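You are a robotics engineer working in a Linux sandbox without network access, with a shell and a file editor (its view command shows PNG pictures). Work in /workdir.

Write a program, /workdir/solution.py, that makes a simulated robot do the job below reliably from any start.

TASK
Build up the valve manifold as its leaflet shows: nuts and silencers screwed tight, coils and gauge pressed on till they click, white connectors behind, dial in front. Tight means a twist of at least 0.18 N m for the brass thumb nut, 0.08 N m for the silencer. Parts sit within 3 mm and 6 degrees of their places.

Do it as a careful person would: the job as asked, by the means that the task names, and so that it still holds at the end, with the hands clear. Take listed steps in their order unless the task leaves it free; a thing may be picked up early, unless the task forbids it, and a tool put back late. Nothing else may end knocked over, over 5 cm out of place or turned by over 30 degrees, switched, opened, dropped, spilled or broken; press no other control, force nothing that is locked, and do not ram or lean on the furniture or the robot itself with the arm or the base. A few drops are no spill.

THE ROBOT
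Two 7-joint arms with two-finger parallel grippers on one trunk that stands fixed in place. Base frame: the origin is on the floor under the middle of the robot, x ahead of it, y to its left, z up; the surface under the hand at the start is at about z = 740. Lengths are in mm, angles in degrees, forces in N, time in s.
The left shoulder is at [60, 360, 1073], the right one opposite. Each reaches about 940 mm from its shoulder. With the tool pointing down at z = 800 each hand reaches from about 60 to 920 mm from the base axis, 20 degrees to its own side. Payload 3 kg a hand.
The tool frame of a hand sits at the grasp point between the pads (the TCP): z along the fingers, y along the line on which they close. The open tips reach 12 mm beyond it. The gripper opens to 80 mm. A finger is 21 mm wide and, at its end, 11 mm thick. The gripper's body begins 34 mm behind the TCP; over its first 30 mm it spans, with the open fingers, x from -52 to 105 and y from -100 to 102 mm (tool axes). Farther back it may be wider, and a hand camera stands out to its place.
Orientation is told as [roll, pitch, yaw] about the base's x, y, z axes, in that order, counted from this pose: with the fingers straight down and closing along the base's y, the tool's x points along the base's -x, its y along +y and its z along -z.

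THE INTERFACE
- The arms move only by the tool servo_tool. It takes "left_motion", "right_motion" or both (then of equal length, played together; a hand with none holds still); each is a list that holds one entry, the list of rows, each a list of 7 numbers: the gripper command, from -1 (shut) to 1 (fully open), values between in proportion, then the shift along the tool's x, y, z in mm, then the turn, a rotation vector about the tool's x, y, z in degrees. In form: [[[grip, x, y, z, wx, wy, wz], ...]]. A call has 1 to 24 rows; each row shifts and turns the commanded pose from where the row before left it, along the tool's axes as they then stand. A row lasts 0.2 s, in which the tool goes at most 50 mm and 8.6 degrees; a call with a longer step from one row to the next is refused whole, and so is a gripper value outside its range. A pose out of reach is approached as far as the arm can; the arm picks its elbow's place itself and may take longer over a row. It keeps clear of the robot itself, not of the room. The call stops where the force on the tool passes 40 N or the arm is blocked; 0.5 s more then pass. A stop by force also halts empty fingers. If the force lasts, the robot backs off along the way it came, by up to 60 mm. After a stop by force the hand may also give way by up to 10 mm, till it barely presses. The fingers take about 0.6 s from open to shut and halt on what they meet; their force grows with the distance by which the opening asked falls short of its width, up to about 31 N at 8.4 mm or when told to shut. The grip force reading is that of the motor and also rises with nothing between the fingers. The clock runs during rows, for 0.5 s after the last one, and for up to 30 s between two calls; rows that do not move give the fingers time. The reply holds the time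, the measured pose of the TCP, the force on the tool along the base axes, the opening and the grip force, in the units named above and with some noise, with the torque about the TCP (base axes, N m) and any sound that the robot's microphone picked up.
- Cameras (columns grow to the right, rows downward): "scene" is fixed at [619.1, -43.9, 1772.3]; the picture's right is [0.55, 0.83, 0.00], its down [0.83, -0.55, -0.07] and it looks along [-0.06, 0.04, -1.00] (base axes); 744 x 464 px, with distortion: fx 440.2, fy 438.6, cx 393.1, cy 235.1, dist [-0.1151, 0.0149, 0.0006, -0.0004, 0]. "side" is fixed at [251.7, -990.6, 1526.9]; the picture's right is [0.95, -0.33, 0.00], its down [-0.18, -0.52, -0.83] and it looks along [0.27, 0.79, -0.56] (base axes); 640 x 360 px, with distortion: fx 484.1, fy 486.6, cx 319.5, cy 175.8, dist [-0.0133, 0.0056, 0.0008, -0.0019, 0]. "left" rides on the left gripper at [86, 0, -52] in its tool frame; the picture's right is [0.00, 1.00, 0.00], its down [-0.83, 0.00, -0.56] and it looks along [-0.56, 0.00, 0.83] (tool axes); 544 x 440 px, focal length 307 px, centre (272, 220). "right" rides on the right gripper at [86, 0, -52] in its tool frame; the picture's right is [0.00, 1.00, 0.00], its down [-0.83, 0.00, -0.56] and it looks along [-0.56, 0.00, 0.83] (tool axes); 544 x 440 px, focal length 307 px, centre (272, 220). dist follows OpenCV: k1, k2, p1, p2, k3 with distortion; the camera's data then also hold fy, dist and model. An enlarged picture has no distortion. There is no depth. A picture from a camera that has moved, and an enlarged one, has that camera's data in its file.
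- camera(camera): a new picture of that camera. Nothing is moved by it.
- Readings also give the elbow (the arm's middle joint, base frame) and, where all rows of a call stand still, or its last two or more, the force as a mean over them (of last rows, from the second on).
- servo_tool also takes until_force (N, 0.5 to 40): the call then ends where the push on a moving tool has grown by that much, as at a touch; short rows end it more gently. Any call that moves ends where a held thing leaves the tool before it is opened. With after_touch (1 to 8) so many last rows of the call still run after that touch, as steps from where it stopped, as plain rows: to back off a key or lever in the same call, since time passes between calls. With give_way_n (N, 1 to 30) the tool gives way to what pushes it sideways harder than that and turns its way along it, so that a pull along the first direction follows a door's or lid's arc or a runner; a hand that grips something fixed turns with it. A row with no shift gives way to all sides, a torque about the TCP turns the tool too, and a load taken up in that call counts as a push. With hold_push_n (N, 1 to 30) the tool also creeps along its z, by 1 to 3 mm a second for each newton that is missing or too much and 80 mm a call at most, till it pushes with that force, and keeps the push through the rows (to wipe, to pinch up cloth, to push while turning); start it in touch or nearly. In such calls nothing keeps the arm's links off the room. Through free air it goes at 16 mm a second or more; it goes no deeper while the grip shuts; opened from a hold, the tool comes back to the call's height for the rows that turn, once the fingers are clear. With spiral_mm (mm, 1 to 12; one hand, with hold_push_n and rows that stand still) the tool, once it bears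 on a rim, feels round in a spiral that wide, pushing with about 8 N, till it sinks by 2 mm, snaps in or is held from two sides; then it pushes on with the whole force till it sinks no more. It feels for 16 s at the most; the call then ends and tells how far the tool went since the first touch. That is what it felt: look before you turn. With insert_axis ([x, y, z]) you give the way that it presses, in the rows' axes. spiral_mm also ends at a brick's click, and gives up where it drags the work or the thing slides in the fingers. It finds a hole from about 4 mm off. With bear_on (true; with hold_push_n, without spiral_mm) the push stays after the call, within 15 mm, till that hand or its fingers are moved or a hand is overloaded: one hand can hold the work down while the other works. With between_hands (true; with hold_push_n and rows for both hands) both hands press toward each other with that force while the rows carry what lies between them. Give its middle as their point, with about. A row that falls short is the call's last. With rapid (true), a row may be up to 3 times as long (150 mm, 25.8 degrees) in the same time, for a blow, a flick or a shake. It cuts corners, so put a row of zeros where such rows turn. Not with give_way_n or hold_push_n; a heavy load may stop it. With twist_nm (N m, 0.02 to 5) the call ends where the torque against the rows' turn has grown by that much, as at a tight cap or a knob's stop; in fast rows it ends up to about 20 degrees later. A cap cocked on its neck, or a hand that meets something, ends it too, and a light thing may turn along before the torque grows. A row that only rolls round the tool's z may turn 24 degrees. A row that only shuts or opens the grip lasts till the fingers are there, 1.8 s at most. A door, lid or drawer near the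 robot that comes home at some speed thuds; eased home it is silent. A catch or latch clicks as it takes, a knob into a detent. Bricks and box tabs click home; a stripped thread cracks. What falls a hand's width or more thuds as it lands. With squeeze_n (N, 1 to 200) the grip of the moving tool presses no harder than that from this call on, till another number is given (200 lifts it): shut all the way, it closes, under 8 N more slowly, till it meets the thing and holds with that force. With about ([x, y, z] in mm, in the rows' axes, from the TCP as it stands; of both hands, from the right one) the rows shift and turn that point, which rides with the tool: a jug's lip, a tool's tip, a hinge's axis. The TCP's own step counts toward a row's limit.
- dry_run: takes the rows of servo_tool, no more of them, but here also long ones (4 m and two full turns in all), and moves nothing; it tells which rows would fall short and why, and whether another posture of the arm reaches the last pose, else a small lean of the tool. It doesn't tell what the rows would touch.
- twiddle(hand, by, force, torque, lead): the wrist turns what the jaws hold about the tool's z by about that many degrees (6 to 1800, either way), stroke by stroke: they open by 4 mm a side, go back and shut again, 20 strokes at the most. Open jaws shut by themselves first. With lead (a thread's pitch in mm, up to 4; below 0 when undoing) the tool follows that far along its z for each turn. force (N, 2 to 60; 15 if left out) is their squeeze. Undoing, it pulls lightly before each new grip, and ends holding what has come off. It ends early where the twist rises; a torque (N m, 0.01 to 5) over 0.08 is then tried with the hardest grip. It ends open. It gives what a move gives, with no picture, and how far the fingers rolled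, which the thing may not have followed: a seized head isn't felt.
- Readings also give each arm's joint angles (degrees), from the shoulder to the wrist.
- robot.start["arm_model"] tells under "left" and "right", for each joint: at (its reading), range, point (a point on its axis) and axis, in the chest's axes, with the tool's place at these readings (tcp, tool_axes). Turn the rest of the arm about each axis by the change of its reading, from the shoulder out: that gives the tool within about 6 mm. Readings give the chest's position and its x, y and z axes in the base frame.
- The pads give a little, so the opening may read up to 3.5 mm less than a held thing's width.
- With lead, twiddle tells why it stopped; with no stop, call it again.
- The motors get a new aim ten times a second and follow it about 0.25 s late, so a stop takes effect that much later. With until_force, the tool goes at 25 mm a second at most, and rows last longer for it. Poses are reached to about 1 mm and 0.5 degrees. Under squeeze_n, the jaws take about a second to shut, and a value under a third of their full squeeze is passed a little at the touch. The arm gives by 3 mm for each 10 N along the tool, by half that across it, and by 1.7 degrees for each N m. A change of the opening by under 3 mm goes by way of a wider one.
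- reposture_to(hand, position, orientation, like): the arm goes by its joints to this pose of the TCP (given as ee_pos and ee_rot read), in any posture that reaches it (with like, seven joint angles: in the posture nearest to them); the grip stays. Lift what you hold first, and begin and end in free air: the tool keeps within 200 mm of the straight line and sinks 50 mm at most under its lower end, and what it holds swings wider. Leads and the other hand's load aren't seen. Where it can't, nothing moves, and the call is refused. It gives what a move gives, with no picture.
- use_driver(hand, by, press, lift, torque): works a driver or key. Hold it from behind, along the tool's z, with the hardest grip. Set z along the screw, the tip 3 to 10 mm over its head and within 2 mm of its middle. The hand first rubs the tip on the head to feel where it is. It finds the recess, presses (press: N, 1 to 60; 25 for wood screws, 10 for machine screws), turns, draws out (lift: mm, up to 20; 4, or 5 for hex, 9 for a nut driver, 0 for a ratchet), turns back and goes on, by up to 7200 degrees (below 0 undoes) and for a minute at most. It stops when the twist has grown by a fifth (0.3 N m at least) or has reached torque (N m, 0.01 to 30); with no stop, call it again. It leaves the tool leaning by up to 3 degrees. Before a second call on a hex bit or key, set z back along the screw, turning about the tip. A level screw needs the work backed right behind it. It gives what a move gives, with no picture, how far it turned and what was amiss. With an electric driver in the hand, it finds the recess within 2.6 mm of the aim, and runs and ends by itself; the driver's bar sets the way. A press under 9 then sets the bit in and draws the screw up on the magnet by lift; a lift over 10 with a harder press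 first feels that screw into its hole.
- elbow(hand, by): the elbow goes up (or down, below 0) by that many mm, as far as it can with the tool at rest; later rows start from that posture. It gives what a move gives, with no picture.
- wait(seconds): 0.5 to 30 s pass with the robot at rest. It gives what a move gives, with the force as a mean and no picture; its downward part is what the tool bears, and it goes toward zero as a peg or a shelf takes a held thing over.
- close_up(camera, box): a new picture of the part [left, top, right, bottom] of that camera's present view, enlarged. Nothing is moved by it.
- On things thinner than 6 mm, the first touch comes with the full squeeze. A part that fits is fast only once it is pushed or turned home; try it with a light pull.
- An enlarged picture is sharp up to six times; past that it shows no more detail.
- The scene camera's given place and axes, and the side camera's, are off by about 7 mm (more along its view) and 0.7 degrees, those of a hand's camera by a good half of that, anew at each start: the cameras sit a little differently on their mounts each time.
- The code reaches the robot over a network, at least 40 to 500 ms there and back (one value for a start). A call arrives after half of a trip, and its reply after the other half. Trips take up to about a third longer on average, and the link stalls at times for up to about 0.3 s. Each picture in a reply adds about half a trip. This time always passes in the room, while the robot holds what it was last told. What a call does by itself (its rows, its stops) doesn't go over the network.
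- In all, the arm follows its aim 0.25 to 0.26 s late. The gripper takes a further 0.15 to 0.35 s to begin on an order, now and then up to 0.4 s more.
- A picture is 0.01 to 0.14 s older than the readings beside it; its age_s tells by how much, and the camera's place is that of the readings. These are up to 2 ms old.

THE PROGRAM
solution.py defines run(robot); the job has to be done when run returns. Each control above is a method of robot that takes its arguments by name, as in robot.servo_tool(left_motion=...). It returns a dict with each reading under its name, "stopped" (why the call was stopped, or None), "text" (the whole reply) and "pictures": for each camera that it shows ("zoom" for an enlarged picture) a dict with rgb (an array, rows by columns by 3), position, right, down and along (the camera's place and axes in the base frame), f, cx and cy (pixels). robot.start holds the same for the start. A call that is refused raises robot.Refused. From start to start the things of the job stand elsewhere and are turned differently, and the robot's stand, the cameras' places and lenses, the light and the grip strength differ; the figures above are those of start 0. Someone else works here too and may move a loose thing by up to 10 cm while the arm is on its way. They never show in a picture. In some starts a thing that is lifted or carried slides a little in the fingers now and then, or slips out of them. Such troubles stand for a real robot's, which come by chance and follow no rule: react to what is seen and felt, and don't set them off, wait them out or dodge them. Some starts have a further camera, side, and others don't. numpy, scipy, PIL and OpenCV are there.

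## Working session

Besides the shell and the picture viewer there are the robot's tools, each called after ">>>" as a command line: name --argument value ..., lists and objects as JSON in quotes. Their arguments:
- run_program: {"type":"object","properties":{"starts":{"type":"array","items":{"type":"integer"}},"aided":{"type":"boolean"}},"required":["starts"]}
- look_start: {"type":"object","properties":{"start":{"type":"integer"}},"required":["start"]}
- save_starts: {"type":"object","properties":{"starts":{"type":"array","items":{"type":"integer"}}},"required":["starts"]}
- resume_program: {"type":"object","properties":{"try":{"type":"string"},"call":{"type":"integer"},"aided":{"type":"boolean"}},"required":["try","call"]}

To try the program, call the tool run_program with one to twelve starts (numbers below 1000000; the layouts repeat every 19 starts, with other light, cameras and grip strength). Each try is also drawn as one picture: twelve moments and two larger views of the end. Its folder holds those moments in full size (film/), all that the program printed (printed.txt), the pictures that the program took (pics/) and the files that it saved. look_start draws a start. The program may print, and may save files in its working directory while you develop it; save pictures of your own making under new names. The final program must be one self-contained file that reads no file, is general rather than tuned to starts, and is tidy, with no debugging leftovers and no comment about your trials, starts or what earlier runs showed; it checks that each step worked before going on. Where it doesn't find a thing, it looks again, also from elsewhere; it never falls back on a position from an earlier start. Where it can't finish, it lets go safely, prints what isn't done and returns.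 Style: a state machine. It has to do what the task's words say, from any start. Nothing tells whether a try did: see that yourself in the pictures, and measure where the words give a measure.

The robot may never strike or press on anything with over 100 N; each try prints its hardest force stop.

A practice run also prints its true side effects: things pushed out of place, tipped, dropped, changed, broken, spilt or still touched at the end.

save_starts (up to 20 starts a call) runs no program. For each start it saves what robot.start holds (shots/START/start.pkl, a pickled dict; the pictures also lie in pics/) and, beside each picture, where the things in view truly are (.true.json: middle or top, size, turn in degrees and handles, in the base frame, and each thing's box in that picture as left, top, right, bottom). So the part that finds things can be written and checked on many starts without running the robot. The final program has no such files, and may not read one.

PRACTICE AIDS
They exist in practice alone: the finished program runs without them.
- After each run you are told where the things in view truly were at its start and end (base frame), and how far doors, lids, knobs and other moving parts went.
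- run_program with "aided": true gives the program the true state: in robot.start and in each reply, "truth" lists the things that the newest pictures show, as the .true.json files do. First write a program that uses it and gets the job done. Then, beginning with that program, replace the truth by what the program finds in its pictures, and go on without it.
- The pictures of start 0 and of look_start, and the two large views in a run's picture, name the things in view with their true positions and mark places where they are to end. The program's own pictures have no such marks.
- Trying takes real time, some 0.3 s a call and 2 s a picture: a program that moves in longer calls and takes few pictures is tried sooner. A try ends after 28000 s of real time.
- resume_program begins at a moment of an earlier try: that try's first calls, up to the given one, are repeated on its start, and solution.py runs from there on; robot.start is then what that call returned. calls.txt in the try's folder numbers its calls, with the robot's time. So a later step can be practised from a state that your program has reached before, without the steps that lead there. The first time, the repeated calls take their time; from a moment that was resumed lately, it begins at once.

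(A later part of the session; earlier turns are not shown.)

```bash
cd /workdir; wc -l src/*.py dev/*.py; ls
```

```text
   104 src/10_base.py
   205 src/20_shapes.py
    83 src/30_view.py
    35 src/32_colour.py
    88 src/35_calib.py
   204 src/40_fit.py
   165 src/45_scene.py
   209 src/50_find.py
   229 src/60_hand.py
   377 src/65_plan.py
   433 src/70_job.py
    34 dev/ba.py
    41 dev/ba2.py
    58 dev/base0.py
    19 dev/e1.py
    32 dev/e2.py
    40 dev/e3.py
    28 dev/e4.py
    43 dev/e5.py
    16 dev/e6.py
     7 dev/ed.py
    50 dev/env.py
    10 dev/fake.py
     7 dev/gr.py
    99 dev/hook.py
     5 dev/late.py
    69 dev/m0.py
    26 dev/m1.py
    36 dev/m2.py
    12 dev/m3.py
    61 dev/m4.py
    10 dev/m5.py
    89 dev/m6.py
    18 dev/meas1.py
    19 dev/meas2.py
    13 dev/miss.py
    15 dev/mont.py
    22 dev/probe.py
    14 dev/rect.py
    23 dev/scr.py
    12 dev/showv.py
    18 dev/t_cal.py
    12 dev/t_dim.py
    18 dev/t_find.py
     9 dev/t_g.py
    32 dev/t_plan.py
     6 dev/t_plan2.py
    44 dev/t_shape.py
    14 dev/top.py
     5 dev/tops.py
     7 dev/tr.py
    19 dev/util.py
    12 dev/v.py
    16 dev/why.py
    42 dev/x1.py
    31 dev/x2.py
  3345 total
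__pycache__
dev
pics
runs
shots
solution.py
src
start0
truth.py
```

```bash
cd /workdir; cat src/10_base.py src/20_shapes.py
```

```text
"""Builds up the valve manifold as its leaflet shows.

Lengths are in mm, angles in degrees, forces in N. A pose is a 4 x 4 matrix in the
base frame unless its name says otherwise.
"""
import collections
import dataclasses
import functools
import itertools
import math
import re

import cv2
import numpy as np
from scipy.optimize import least_squares
from scipy.spatial.transform import Rotation


class Trouble(Exception):
    """A step did not go as planned."""


# ---------------------------------------------------------------- poses

def vec(*values):
    return np.array(values, float)


def unit(v):
    return v / np.maximum(np.linalg.norm(v, axis=-1, keepdims=True), 1e-9)


def shift(x=0.0, y=0.0, z=0.0):
    pose = np.eye(4)
    pose[:3, 3] = x, y, z
    return pose


def turn(x=0.0, y=0.0, z=0.0):
    """The pose of a rotation vector."""
    pose = np.eye(4)
    pose[:3, :3] = cv2.Rodrigues(np.radians(vec(x, y, z)))[0]
    return pose


def inverse(pose):
    result = np.eye(4)
    result[:3, :3] = pose[:3, :3].T
    result[:3, 3] = -pose[:3, 3] @ pose[:3, :3]
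    return result


def apply(pose, points):
    return np.asarray(points, float) @ pose[:3, :3].T + pose[:3, 3]


def rotation_vector(pose):
    return np.degrees(Rotation.from_matrix(pose[:3, :3]).as_rotvec())


def placed(pose, position):
    """The same orientation at another position."""
    result = pose.copy()
    result[:3, 3] = position
    return result


def blend(start, end, share):
    """The pose that share of the way from one pose to another."""
    change = inverse(start) @ end
    return start @ shift(*share * change[:3, 3]) @ turn(*share * rotation_vector(change))


def swing(start, end):
    """The shortest rotation vector that takes one direction into another."""
    axis = np.cross(start, end)
    return unit(axis) * math.degrees(math.atan2(np.linalg.norm(axis), np.dot(start, end)))


def angle_between(a, b):
    return math.degrees(math.acos(np.clip(unit(a) @ unit(b), -1, 1)))


def heading(direction):
    return math.degrees(math.atan2(direction[1], direction[0]))


def distance(a, b):
    return float(np.linalg.norm(a[:3, 3] - b[:3, 3]))


def twist(a, b):
    return float(np.linalg.norm(rotation_vector(inverse(a) @ b)))


UP = vec(0, 0, 1)
DOWN = turn(y=180)


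def tool_down(yaw=0.0, pitch=0.0):
    """A hand pointing down; a positive pitch makes its camera look down more steeply."""
    return turn(z=yaw) @ turn(y=pitch) @ DOWN


# ---------------------------------------------------------------- shapes

def spread(start, end, spacing):
    """Points on the lines from start to end."""
    count = math.ceil(np.linalg.norm(end - start, axis=-1).max() / spacing) + 1
    return np.linspace(start, end, count).reshape(-1, 3)


class Solid:
    """A convex prism: an outline drawn up from one height to another in its own frame."""

    def __init__(self, outline, low, high, colour, frame=None):
        frame = np.eye(4) if frame is None else frame
        outline = np.array(outline, float)
        sides = np.roll(outline, -1, axis=0) - outline
        walls = unit(np.stack([sides[:, 1], -sides[:, 0], np.zeros(len(sides))], axis=1))
        self.colour, self.is_round = colour, len(outline) > 8
        self.bottom, self.top = (apply(frame, np.c_[outline, np.full(len(outline), z)]) for z in (low, high))
        self.corners = np.concatenate([self.bottom, self.top])
        self.normals = np.concatenate([walls, [-UP, UP]]) @ frame[:3, :3].T
        self.offsets = (self.corners @ self.normals.T).max(axis=0)
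        self.centre = self.corners.mean(axis=0)
        self.radius = np.linalg.norm(self.corners - self.centre, axis=1).max()

    def edges(self):
        """Start, end, the normals of both faces, and whether the faces blend."""
        count = len(self.bottom)
        for k in range(count):
            following = (k + 1) % count
            yield self.bottom[k], self.bottom[following], self.normals[k], self.normals[-2], False
            yield self.top[k], self.top[following], self.normals[k], self.normals[-1], False
            yield self.bottom[k], self.top[k], self.normals[k], self.normals[k - 1], self.is_round

    def gap(self, points):
        """Roughly the distance of points from the solid, negative inside it."""
        return (points @ self.normals.T - self.offsets).max(axis=-1)

    def hides(self, points, eye, grow):
        """Whether the solid, grown by that much, stands between the points and the eye."""
        ahead = points @ self.normals.T - self.offsets - grow
        rate = (eye - points) @ self.normals.T
        crossing = -ahead / np.where(abs(rate) < 1e-9, 1e-9, rate)
        enter = np.where(rate < 0, crossing, 0).max(axis=1)
        leave = np.where(rate >= 0, crossing, 1).min(axis=1)
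        return np.maximum(enter, 0) < np.minimum(leave, 1)

    def rims(self, spacing):
        """Points along the lower and the upper outline."""
        return [np.concatenate([spread(a, b, spacing) for a, b in zip(ring, np.roll(ring, -1, axis=0))])
                for ring in (self.bottom, self.top)]

    def skin(self, spacing):
        """Points that cover the solid's surface."""
        rims = self.rims(spacing)
        points = np.concatenate([spread(*rims, spacing)] + [spread(rim, rim * 0 + rim.mean(0), spacing) for rim in rims])
        cells = np.round(points / (0.75 * spacing)).astype(int)
        return np.concatenate([points[np.unique(cells, axis=0, return_index=True)[1]], self.corners])

    def patches(self, spacing):
        """Points on the faces, and for each its normal times the area that it stands for."""
        stride = max(1, len(self.bottom) // 8)
        low, high = self.bottom[::stride], self.top[::stride]
        quads = [(low[k - 1], low[k], high[k], high[k - 1]) for k in range(len(low))]
        for ring in (low[::-1], high):
            middle = ring.mean(axis=0)
            quads += [ring] if len(ring) == 4 else [(middle, ring[k - 1], ring[k], middle) for k in range(len(ring))]
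        points, areas = [], []
        for a, b, c, d in quads:
            counts = [max(1, round(np.linalg.norm(side) / spacing)) for side in (b - a, c - b)]
            for u, v in itertools.product(*((np.arange(count) + 0.5) / count for count in counts)):
                along, across = (1 - v) * (b - a) + v * (c - d), (1 - u) * (d - a) + u * (c - b)
                points.append(a + u * (b - a) + v * across)
                areas.append(np.cross(along, across) / np.prod(counts))
        return np.array(points), np.array(areas)


def box(xs, ys, zs, colour=None):
    return Solid([(xs[0], ys[0]), (xs[1], ys[0]), (xs[1], ys[1]), (xs[0], ys[1])], *zs, colour)


def rod(radius, zs, colour=None, frame=None, sides=24):
    angles = (np.arange(sides) + 0.5) * 2 * math.pi / sides
    return Solid(radius * np.c_[np.cos(angles), np.sin(angles)], *zs, colour, frame)


class Shape:
    """Solids with round marks on their faces, and points along their edges and on their faces.

    rests are the shape's own directions that can point up when it lies on the table;
    blanks are solids within which its faces have no certain colour.
    """

    def __init__(self, solids, rings=(), rests=((0, 0, 1),), blanks=(), spacing=2.0, bevel=0.35, roughness=0.35):
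        self.solids, self.rests, self.roughness = solids, unit(np.array(rests, float)), roughness
        self.colour = solids[0].colour
        self.least_agreement = 0.22 if self.colour in ("steel", "white") else 0.3
        self.corners = np.concatenate([solid.corners for solid in solids])
        self.centre = (self.corners.min(axis=0) + self.corners.max(axis=0)) / 2
        self.radius = np.linalg.norm(self.corners - self.centre, axis=1).max()
        self.main_axis = 2 if solids[0].is_round else int(np.ptp(self.corners, axis=0).argmax())
        self.skin = np.concatenate([solid.skin(1.5 * spacing) for solid in solids])
        self.hull = np.concatenate([points for solid in solids
                                    for points in [solid.skin(2.5 * spacing)] + solid.rims(4 if solid.is_round else 1.2)])
        marks = []
        for solid in solids:
            for start, end, first, second, blends in solid.edges():
                count = max(1, round(np.linalg.norm(end - start) / spacing))
                outward = unit(first + second)
                for share in (np.arange(count) + 0.5) / count:
                    point = start + share * (end - start) - (0 if blends else bevel) * outward
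                    marks.append((point, unit(end - start), first, second, outward, blends, False, solid.colour))
        for frame, radius in rings:
            for angle in np.arange(0, 360, 30 if radius < 10 else 10):
                rim = frame @ turn(z=angle) @ shift(radius)
                marks.append((rim[:3, 3], rim[:3, 1], rim[:3, 2], rim[:3, 2], -rim[:3, 0], False, True, self.colour))
        (self.points, self.tangents, self.first, self.second,
         self.outward, self.blends, self.is_ring, self.colours) = map(np.array, zip(*marks))
        self.patches, patch = [], max(4.5, math.sqrt(np.linalg.norm(solids[0].patches(100)[1], axis=1).sum() / 110))
        for solid in solids:
            points, areas = solid.patches(patch)
            bare = self.gap(points + 0.3 * unit(areas)) > 0
            for frame, radius in rings:
                local = apply(inverse(frame), points)
                bare &= (abs(local[:, 2]) > 0.1) | (np.hypot(local[:, 0], local[:, 1]) > radius)
            for blank in blanks:
                bare &= blank.gap(points) > 0
            if bare.any():
                self.patches.append((solid.colour, points[bare], areas[bare]))

    def gap(self, points):
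        return np.min([solid.gap(points) for solid in self.solids], axis=0)

    def resting(self, orientation, place):
        """The pose in which the shape touches the table with its centre over that place."""
        corners = apply(placed(orientation, 0), self.corners - self.centre)
        return placed(orientation, (place[0], place[1], TABLE_Z - corners[:, 2].min())) @ shift(*-self.centre)


def bores(radius, places, low, high):
    """Both mouths of upright holes through a part."""
    return [(frame, radius) for x, y in places for frame in (shift(x, y, high), shift(x, y, low) @ DOWN)]


def valve_shape(colour):
    return Shape([box((-28, 28), (-10, 10), (0, 24), colour), rod(4, (24, 42), "steel", shift(ARMATURE_X), 12),
                  box((-28.35, -23), (-10.35, 10.35), (8.2, 23.7), "black")],
                 rests=[(0, 0, 1), (0, 1, 0), (0, -1, 0), (1, 0, 0), (-1, 0, 0), (0.45, 0, -1)],
                 blanks=[box((-18, 18), (-11, 11), (8, 23)), rod(8, (23, 43), frame=shift(ARMATURE_X))])


TABLE_Z = 740.0
MANIFOLD_HEIGHT = 32.0
ARMATURE_X = 14.0
STUD_X, STUD_Y = -16.0, 86.0
STATIONS = (54.0, 18.0, -18.0, -54.0)
PORTS = np.array([(x, y, 0) for y in STATIONS for x in (-10, 0, 10)], float)
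PINS = np.array([(x, y, 0) for y in STATIONS for x in (-21, 21)], float)
SOCKETS = np.array([(8, 127, 0), (12, -124, 0), (12, -170, 0)], float)

RACK_HOLES = np.array([(0, 60, 0), (0, 0, 0), (0, -52, 0)], float)

MANIFOLD = Shape(
    [box((-32, 32), (-192, 147), (-26, 0), "steel"), box((-36, 36), (-210, 165), (-32, -26), "black")]
    + [rod(3, (0, 45), "steel", shift(STUD_X, y), 8) for y in (-STUD_Y, STUD_Y)]
    + [rod(2, (0, 9), "steel", shift(*pin), 6) for pin in PINS]
    + [rod(6, (32, 46), "steel", shift(0, y, -15) @ turn(y=-90), 8) for y in STATIONS + (127,)], spacing=3)
RACK = Shape(
    [box((-20, 20), (-70, 80), (-17, 0), "steel"), box((-34, 34), (-70, 280), (-20, -17), "steel")]
    + [box((-24, 24), (y - 5, y + 5), (-17, -11), "steel") for y in (115, 165, 215, 265)], spacing=4)
LEAFLET = Shape([box((0, 60), (-275, 240), (0, 340), "white")], spacing=30)
LEAFLET_LEAN = 18.0

SHAPES = {
    "gasket": Shape([box((-28, 28), (-10, 10), (0, 2), "orange")],
                    bores(2.75, [(x, 0) for x in (-21, -10, 0, 10, 21)], 0, 2), bevel=0.15),
    "blue valve": valve_shape("blue"),
    "yellow valve": valve_shape("yellow"),
    "red valve": valve_shape("red"),
    "block": Shape([box((-28, 28), (-10, 10), (0, 24), "green")], [(shift(x) @ DOWN, 2.75) for x in (-21, 21)],
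                   rests=[(0, 0, 1), (0, 1, 0), (1, 0, 0), (0, 0, -1)]),
    "bar": Shape([box((-9, 9), (-97, 97), (0, 8), "steel")], bores(3.75, [(0, -STUD_Y), (0, STUD_Y)], 0, 8),
                 rests=[(0, 0, 1), (1, 0, 0)], spacing=3.5),
    "nut": Shape([rod(13, (5.3, 15), "brass"), rod(8, (0, 5.3), "brass", sides=12)], bores(3.4, [(0, 0)], 0, 15),
                 rests=[(0, 0, 1), (0, 0, -1), (1, 0, 0)], bevel=0.2, roughness=0.45),
    "coil": Shape([box((-11, 11), (-11, 11), (0, 24), "black"), box((11, 18.7), (-8, 8), (4, 20), "white")],
                  bores(4.5, [(0, 0)], 0, 24), rests=[(0, 0, 1), (0, 1, 0), (1, 0, 0), (-1, 0, 0)],
                  spacing=1.5, bevel=0.45),
    "silencer": Shape([rod(10.9, (6, 34), "white"), rod(8.4, (0, 6), "brass", sides=12),
                       rod(4.7, (-8, 0), "brass", sides=12)], rests=[(1, 0, 0), (0, 0, -1)], roughness=0.7),
    "gauge": Shape([rod(20, (-10, 10), "black", shift(z=30.3) @ turn(y=90), 32),
                    box((-7, 7), (-7, 7), (0, 11), "brass"), rod(4, (-12, 0), "steel", sides=12)],
                   [(shift(-10, 0, 30.3) @ turn(y=-90), 18.1)],
                   rests=[(1, 0, 0), (-1, 0, 0), (0, 1, 0.38), (0, -1, 0.38)]),
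}
HALF_TURNS = [np.eye(4), turn(z=180)]
ALL_TURNS = [turn(z=angle) for angle in range(0, 360, 15)]


def twins(kind):
    """The turns about its own z that leave a part as it was."""
    if kind in ("nut", "silencer"):
        return ALL_TURNS
    return HALF_TURNS if kind in ("gasket", "block", "bar") else HALF_TURNS[:1]
```

```bash
cd /workdir; cat src/65_plan.py
```

```text
# ---------------------------------------------------------------- choosing grasps

BACK = 45.0
RELEASE = 3.6
MOST_LEAN = 56.0
PAD_POINTS = plane_grid(np.linspace(-9.6, 9.6, 13), np.arange(-2.75, TIP, 0.5)).reshape(-1, 3)[:, [0, 2, 1]]


def body_gap(hand, local):
    """How far points, given in the tool's axes, stay from the hand's body as it comes along its z."""
    local = local[local[:, 2] < -5]
    if not len(local):
        return 20.0
    aside = abs(local[:, None, :2] - BODY_BOXES[:, :2].mean(axis=2)) - np.ptp(BODY_BOXES[:, :2], axis=2) / 2
    boxes = np.maximum(aside.max(axis=2), local[:, 2:] - BODY_BOXES[:, 2, 1])
    offsets = local[:, None] - hand.balls
    offsets[..., 2] = np.maximum(offsets[..., 2], 0)
    return min(boxes.min(), np.linalg.norm(offsets, axis=2).min() - BALL_RADIUS)


def finger_gap(local, width, opening):
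    """The same for the room that the fingers need to shut on that width; their tips may just touch."""
    x, y, z = abs(local[:, 0]), abs(local[:, 1]), local[:, 2]
    inside = np.maximum(x - PAD_HALF, width / 2 - y)
    tips = np.maximum(y - opening / 2 - THIN, 2 * (z - TIP + 1.3))
    links = np.maximum(y - opening / 2 - THICK, z - KNUCKLE)
    return np.maximum(inside, np.minimum(tips, links)).min(initial=20.0)


def lean_of(pose):
    return angle_between(pose[:3, 2], -UP)


def hand_cost(scene, hand, pose, cloud, width, opening):
    """How awkward a pose is for a hand; infinite where it doesn't reach or would touch something."""
    back = pose @ shift(z=-BACK)
    if not hand.reaches(pose) or not hand.reaches(back):
        return math.inf
    body, fingers = apply(pose, BODY_POINTS), apply(pose, finger_points(opening))
    room = min(body[:, 2].min() - TABLE_Z, apply(pose, hand.balls)[:, 2].min() - BALL_RADIUS - TABLE_Z,
               leaflet_room(scene, hand, pose, body) - 3, scene.leaflet_gap(fingers) + 2.5,
               leaflet_room(scene, hand, back, apply(back, BODY_POINTS)) - 3)
    if room < 2 - scene.leeway or fingers[:, 2].min() < TABLE_Z - 0.6:
        return math.inf
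    local = apply(inverse(pose), cloud)
    tight = finger_gap(local, width, opening)
    if tight < 0.6 - scene.leeway:
        return math.inf
    room = min(room, body_gap(hand, local))
    if room < 1 - scene.leeway:
        return math.inf
    _, yaw, middle = hand.lean_and_roll(pose)
    low = body[body[:, 2] < TABLE_Z + 125]
    trespass = abs(apply(inverse(scene.manifold), low)[:, 1]).max(initial=0) - 340
    across = -hand.outward * pose[1, 3]
    shunned = sum(ramp(twist(pose, other), 30, 10) for other in scene.shunned if distance(pose, other) < 10)
    return (4 * ramp(tight, 3, 0.6) ** 2 + 1.5 * ramp(room, 8, 1) + max(0.6 - min(tight, room), 0)
            + (lean_of(pose) / 25) ** 2
            + 0.5 * (abs(yaw - middle - 45 * hand.outward) / 120) ** 2
            + 3 * ramp(trespass, 0, 100) + ramp(across, 0, 400) + 5 * shunned)


@dataclasses.dataclass
class Grasp:
    pose: np.ndarray        # of the tool, in the part's frame
    contact: np.ndarray     # the middle of where the pads touch, in the tool's frame
    width: float
    opening: float
    cost: float


# For each way to shut on a part: the direction in the part's frame, the width there,
# the points to aim at, and how far the fingertips may pass them.
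ON_Y, ON_X = np.eye(4), turn(z=90)
BODY_HOLDS = [(ON_Y, 20, [(x, 0, 12) for x in (-4, 0, -10, 6, -17, 14)], (0, -3.5, 5, 9.5)),
              (ON_X, 56, [(0, y, 12) for y in (0, -5, 5)], (0, -3.5, 5, 9.5))]
HOLDS = {
    "gasket": [(ON_Y, 20, [(x, 0, 1) for x in (0, 6, 12, 18, 23)], (1, 2.5, 4.5)),
               (ON_X, 56, [(0, y, 1) for y in (0, 2.5, 5, 7.5, 10)], (1, 2.5, 4.5))],
    "blue valve": BODY_HOLDS, "yellow valve": BODY_HOLDS, "red valve": BODY_HOLDS, "block": BODY_HOLDS,
    "bar": [(ON_X, 18, [(0, y, 4) for y in (0, 8, 16, 22, 30, 45, 60, 75, 88)], (3, 1))],
    "nut": [(ON_Y, 25.4, [(0, 0, 10)], (7.5, 4))],
    "coil": [(ON_Y, 22, [(x, 0, 12) for x in (0, -4, 4)], (0, -3.5, 5, 9.5)),
             (ON_X, 29.7, [(3.85, 0, 12)], (1, -2, 6))],
    "silencer": [(ON_Y, 21.8, [(0, 0, z) for z in (22, 16)], (6, 1, 10)), (turn(x=90), 42, [(0, 0, 13)], (9, 6))],
    "gauge": [(ON_X, 20, [(0, 0, 30.3)], (4, -2, -8))]
    + [(turn(x=angle), 40, [(x, 0, 30.3) for x in (0, 3, -3, 6, -6)], (8, 4)) for angle in (0, -12, 12, -24, 24)],
}


@functools.cache
def grasps(kind):
    """All the grasps whose pads get a fair hold of the part."""
    shape, found = SHAPES[kind], []
    for closing, width, points, depths in HOLDS[kind]:
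        family = []
        for point, depth, pitch in itertools.product(points, depths, np.arange(-180, 180, 7.5)):
            slant = math.radians((pitch + 45) % 90 - 45)
            ahead = (depth - PAD_HALF * abs(math.sin(slant))) / math.cos(slant) - TIP
            pose = shift(*point) @ closing @ tool_down(0, pitch) @ shift(z=ahead)
            touched = [shape.gap(apply(pose, PAD_POINTS + (0, sign * (width / 2 - 0.7), 0))) < 0 for sign in (-1, 1)]
            pressed = PAD_POINTS[touched[0] & touched[1]]
            if len(pressed) > 3:
                family.append((pose, len(pressed), pressed.mean(axis=0)))
        most = np.percentile([count for _, count, _ in family], 90)
        for (pose, count, contact), flip in itertools.product(family, HALF_TURNS):
            view = View(Lens(), pose @ flip, width)
            lever = np.linalg.norm((apply(pose, contact) - shape.centre)[:2])
            cost = (4 * max(1 - count / most, 0) ** 2 + min((lever / 18) ** 2, lever / 14) + 0.9 * (width > 29)
                    + 2 * (not view.covers(view.project(shape.corners), 15).any()))
            if count > 0.1 * most:
                found += [Grasp(pose @ flip, apply(flip, contact), width, width + 2 * play, cost + extra)
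                          for play, extra in ((5, 0), (2, 1))]
    return found


def free_yaws(scene, hands, part, position, width, opening):
    """The hand that can turn farthest while it points down at the part, and its first and last yaw."""
    cloud, options = scene.cloud(position, part), []
    for hand in hands:
        yaws = hand.lean_and_roll(placed(DOWN, position))[2] + np.arange(140, -141, -10)
        costs = {yaw: hand_cost(scene, hand, placed(tool_down(yaw), position), cloud, width, opening) for yaw in yaws}
        for is_free, span in itertools.groupby(yaws, lambda yaw: costs[yaw] < math.inf):
            span = list(span)
            if is_free and len(span) > 3:
                options.append((len(span) + 3 * hand.outward * np.sign(position[1]), hand, span[0], span[-1]))
    if not options:
        raise Trouble(f"no room to work on the {part.kind}")
    return max(options, key=lambda option: option[0])[1:]


# ---------------------------------------------------------------- choosing what to move

# For the parts that can be slid, how far the fingertips go for each mm that the part follows.
SLIP = {"gasket": 1.4, "bar": 1.0}
LIFTS = np.r_[0.5:6:0.5, 6:14:1.5, 16:50:4]


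@dataclasses.dataclass
class Plan:
    """Which hand takes a part how, and to which seat."""

    hand: Hand
    part: Part
    grasp: Grasp
    start: np.ndarray       # the part's pose, and the same at the seat, turned to suit the grasp
    target: np.ndarray
    seat: Seat
    way_out: np.ndarray
    cost: float

    @property
    def pick(self):
        return self.start @ self.grasp.pose


def lying_over(scene, shape, pose, *without):
    """The loose parts that a shape would meet if it were lifted straight up from that pose."""
    skin, found = apply(pose, shape.skin), []
    for other in scene.loose():
        if other not in without and np.linalg.norm((other.centre - skin.mean(0))[:2]) < shape.radius + other.shape.radius:
            local, upward = apply(inverse(other.pose), skin), other.pose[2, :3]
            below = local[(other.shape.gap(local) > -0.5) | (not without)]
            if sum((other.shape.gap(below + lift * upward) < -0.8).sum() > 2 for lift in LIFTS) > 0:
                found.append(other)
    return found


def way_out_of(scene, part):
    """The shortest sideways step after which nothing fixed is over the part, or None."""
    skin, loose = apply(part.pose, part.shape.skin), scene.loose() + [part]
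    skin = skin[scene.gaps(skin, *loose) > -0.7]
    steps = [vec(0, 0, 0)]
    if not scene.floors(part.shape, part.pose):
        steps += [apply(turn(z=angle), (length, 0, 1.5)) for length in (6, 12) for angle in range(0, 360, 45)]
    for step in steps:
        stops = [step / 2, step] + [step + UP * lift for lift in LIFTS[3::3]]
        if all(scene.gaps(skin + stop, *loose).min() > -0.8 for stop in stops):
            return step
    return None if len(steps) > 1 else steps[0]


def best_plan(scene, hands, part, seats, limit=30.0):
    """The least awkward way to bring the part to one of the seats, or None."""
    way_out, turns = way_out_of(scene, part), twins(part.kind)
    if way_out is None or not seats:
        return None
    choices = grasps(part.kind)
    axes = np.array([grasp.pose[:3, 2] for grasp in choices])
    near, own = scene.cloud(part.centre, part), apply(part.pose, part.shape.skin)
    clouds = [scene.cloud(seat.pose[:3, 3], part) for seat in seats]

    def lean_costs(pose):
        leans = np.degrees(np.arccos(np.max([-axes @ (pose @ twin)[2, :3] for twin in turns], axis=0).clip(-1, 1)))
        return np.where(leans < MOST_LEAN, (leans / 25) ** 2, math.inf)

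    def pick_cost(hand, start, grasp):
        pose = start @ grasp.pose
        if lean_of(pose) > MOST_LEAN or body_gap(hand, apply(inverse(pose), own)) < 1:
            return math.inf
        return grasp.cost + hand_cost(scene, hand, pose, near, grasp.width, grasp.opening)

    end_bounds = np.transpose([seat.cost + lean_costs(seat.pose) for seat in seats])
    bounds = lean_costs(part.pose) + end_bounds.min(axis=1) + [grasp.cost for grasp in choices]
    best = None
    for k, hand in itertools.product(np.argsort(bounds), hands):
        if bounds[k] > limit:
            break
        grasp = choices[k]
        cost, start = min(((pick_cost(hand, part.pose @ twin, grasp), part.pose @ twin) for twin in turns),
                          key=lambda option: option[0])
        lifted = shift(*(way_out + 15 * UP)) @ start @ grasp.pose
        if cost + end_bounds[k].min() > limit or hand_cost(scene, hand, lifted, near, grasp.width, grasp.width) == math.inf:
            continue
        for j, twin in itertools.product(np.argsort(end_bounds[k]), turns):
            if cost + end_bounds[k, j] > limit:
                break
            seat = seats[j]
            pose = shift(z=seat.drop) @ seat.pose @ twin @ grasp.pose
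            total = cost + seat.cost + hand_cost(scene, hand, pose, clouds[j], grasp.width, grasp.width + RELEASE)
            if total < limit:
                best, limit = Plan(hand, part, grasp, start, seat.pose @ twin, seat, way_out, total), total - 0.05
    return best


def cheapest_plan(scene, hands, parts, seat, limit):
    best = None
    for part in parts:
        best = best_plan(scene, hands, part, [seat], best.cost if best else limit) or best
    return best


def elbow_room(scene, part):
    """A function that tells how far points are from the other things, seen from above."""
    corner = scene.manifold @ shift(BENCH_FRONT - 10, -345, -MANIFOLD_HEIGHT)
    free = np.pad(np.ones((640, 380), np.uint8), 1)
    outlines = [apply(pose, solid.corners) for thing, pose in scene.things(part) for solid in thing.solids]
    for outline in outlines + [apply(scene.leaflet, LEAFLET.corners)]:
        corners = apply(inverse(corner), outline)[:, :2]
        cv2.fillConvexPoly(free, cv2.convexHull(corners.round().astype(np.int32)), 0)
    room = cv2.distanceTransform(free, cv2.DIST_L2, 3)
    return lambda points: sample(room, apply(inverse(corner), points)[..., :2])


def spare_seats(scene, part):
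    """Seats for a part in each of its rests and headings, each at a roomy place of the table."""
    shape, room, seats = part.shape, elbow_room(scene, part), []
    places = apply(scene.manifold, plane_grid(np.arange(-70, 150, 8), np.arange(-290, 250, 8)).reshape(-1, 3))
    remote = np.linalg.norm(places - (part.centre + scene.manifold[:3, 3]) / 2, axis=1)
    for (rank, rest), yaw in itertools.product(enumerate(shape.rests), range(0, 360, 45)):
        orientation = turn(z=yaw) @ turn(*swing(rest + 1e-6, UP))
        outline = apply(orientation, shape.skin[::5] - shape.centre)
        clearance = room(places[:, None] + outline).min(axis=1)
        best = (np.minimum(clearance, 45) - 0.03 * remote).argmax()
        if clearance[best] > 6:
            cost = 3 * (rank > 0) + 2 * ramp(clearance[best], 40, 6)
            pose = shape.resting(orientation, places[best])
            seats.append(Seat(part.kind, pose, entry=10, drop=4, caught=30, cost=cost, is_spare=True))
    return seats


def onward_cost(scene, hands, part, pose, seat):
    """How awkward it would be to take the part from that pose to its seat."""
    start, part.pose = part.pose, pose
    plan = best_plan(scene, hands, part, [seat], 11)
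    part.pose = start
    return plan.cost if plan else math.inf


def stopovers(scene, hands, part, seat):
    """The spare seats from which the part could go on to its own."""
    costs = [(spare, onward_cost(scene, hands, part, spare.pose, seat)) for spare in spare_seats(scene, part)]
    return [dataclasses.replace(spare, cost=cost) for spare, cost in costs if cost < math.inf]


@dataclasses.dataclass
class Slide:
    """Which hand sets its shut fingertips where on a flat part, and which way it draws them."""

    hand: Hand
    part: Part
    pick: np.ndarray
    way: np.ndarray


def fingertip_poses(scene, hands, part):
    """Some hands and poses, least awkward first, that put shut fingertips on a flat part."""
    size, cloud, found = np.ptp(part.shape.corners, axis=0), scene.cloud(part.centre, part), []
    shares = plane_grid(*[np.linspace(-0.3, 0.3, 3) if side < 30 else np.linspace(-0.4, 0.4, 5) for side in size[:2]])
    tips = np.array(list(itertools.product((-PAD_HALF, 0, PAD_HALF), (-THIN, 0, THIN), [TIP])))
    for lean in (0, 12, 25):
        for side, yaw in itertools.product(range(0, 360 if lean else 1, 45), range(0, 360, 30)):
            orientation = turn(*apply(turn(z=side), (lean, 0, 0))) @ tool_down(yaw)
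            corners = apply(orientation, tips)
            lowest = corners[corners[:, 2] < corners[:, 2].min() + 0.1].mean(axis=0)
            for share, hand in itertools.product(shares.reshape(-1, 3), hands):
                point = apply(part.pose, part.shape.centre + share * size) + UP * size[2] / 2
                pose = placed(orientation, point - lowest)
                cost = hand_cost(scene, hand, pose, cloud, 0, 0) + 4 * np.linalg.norm(share)
                found += [(cost, hand, pose)] * bool(cost < 15)
        if len(found) > 60:
            break
    return [(hand, pose) for _, hand, pose in sorted(found, key=lambda option: option[0])[:60]]


def free_ways(scene, part):
    """Level ways, roomiest end first, along which the part can slide to where it lies flat on the table."""
    skin, room, found = apply(part.pose, part.shape.skin[::2]), elbow_room(scene, part), []
    skin = skin[scene.gaps(skin + UP, part) > 0] + UP
    for angle in range(0, 360, 15):
        direction = apply(turn(z=angle), (1, 0, 0))
        for length in range(5, 150, 5):
            way = length * direction
            x, y, _ = apply(inverse(scene.manifold), part.centre + way)
            if x < BENCH_FRONT + 32 or abs(y) > 310 or scene.gaps(skin + way, part).min() < 0:
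                break
            clearance = room((skin + way)[None]).min()
            if length >= 15 and clearance > 1:
                found.append((min(clearance, 25) - length / 6, way))
    return [way for _, way in sorted(found, key=lambda option: -option[0])]


def best_slide(scene, hands, part, seat=None, ways=None):
    """How to slide a flat part to a roomier place, from which it could go on to the seat; or None."""
    if part.kind not in SLIP or scene.floors(part.shape, part.pose):
        return None
    poses, options = fingertip_poses(scene, hands, part), []
    for way in free_ways(scene, part) if ways is None else ways:
        if len(options) >= (14 if seat else 1) or not poses:
            break
        if any(np.linalg.norm(way - other) < 16 for _, other, _ in options):
            continue
        stroke = unit(way) * min(np.linalg.norm(way) * SLIP[part.kind], 60)
        cloud = scene.cloud(part.centre + stroke / 2, part)
        for hand, pose in poses:
            if all(hand_cost(scene, hand, shift(*share * stroke) @ pose, cloud, 0, 0) < 15 for share in (1, 0.67, 0.33)):
                flat = part.shape.resting(turn(z=heading(part.pose[:3, 0])), part.centre + way)
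                cost = onward_cost(scene, hands, part, flat, seat) if seat else 0
                options.append((cost + np.linalg.norm(way) / 20 + len(options) / 4, way, Slide(hand, part, pose, stroke)))
                break
    cost, _, slide = min(options, key=lambda option: option[0], default=(math.inf, None, None))
    return slide if cost < math.inf else None


def next_plan(scene, hands, seat):
    """The next move toward filling a seat: a part straight to it, or else something set aside first."""
    parts, intruders = scene.loose(seat.kind), lying_over(scene, SHAPES[seat.kind], seat.pose)
    covers = {part: [other for other in intruders if other is not part]
              + lying_over(scene, part.shape, part.pose, part) for part in parts}
    ready = [part for part in parts if not covers[part]]

    def asides(part):
        yield best_plan(scene, hands, part, spare_seats(scene, part))
        yield best_slide(scene, hands, part)

    def plans():
        yield cheapest_plan(scene, hands, ready, seat, 11)
        for cover in itertools.chain(*covers.values()):
            yield from asides(cover)
        for part in ready:
            yield best_slide(scene, hands, part, seat)
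        yield cheapest_plan(scene, hands, ready, seat, 15)
        for part in ready:
            yield best_plan(scene, hands, part, stopovers(scene, hands, part, seat), 20)
        yield cheapest_plan(scene, hands, parts, seat, 30)
        for part in parts:
            skin = apply(part.pose, part.shape.skin)
            gaps = {other: other.shape.gap(apply(inverse(other.pose), skin)).min() for other in scene.loose()}
            for other in sorted(gaps, key=gaps.get):
                if other is not part and gaps[other] < 35:
                    yield from asides(other)
        for part in parts:
            yield from asides(part)

    return next(filter(None, plans()), None)
```

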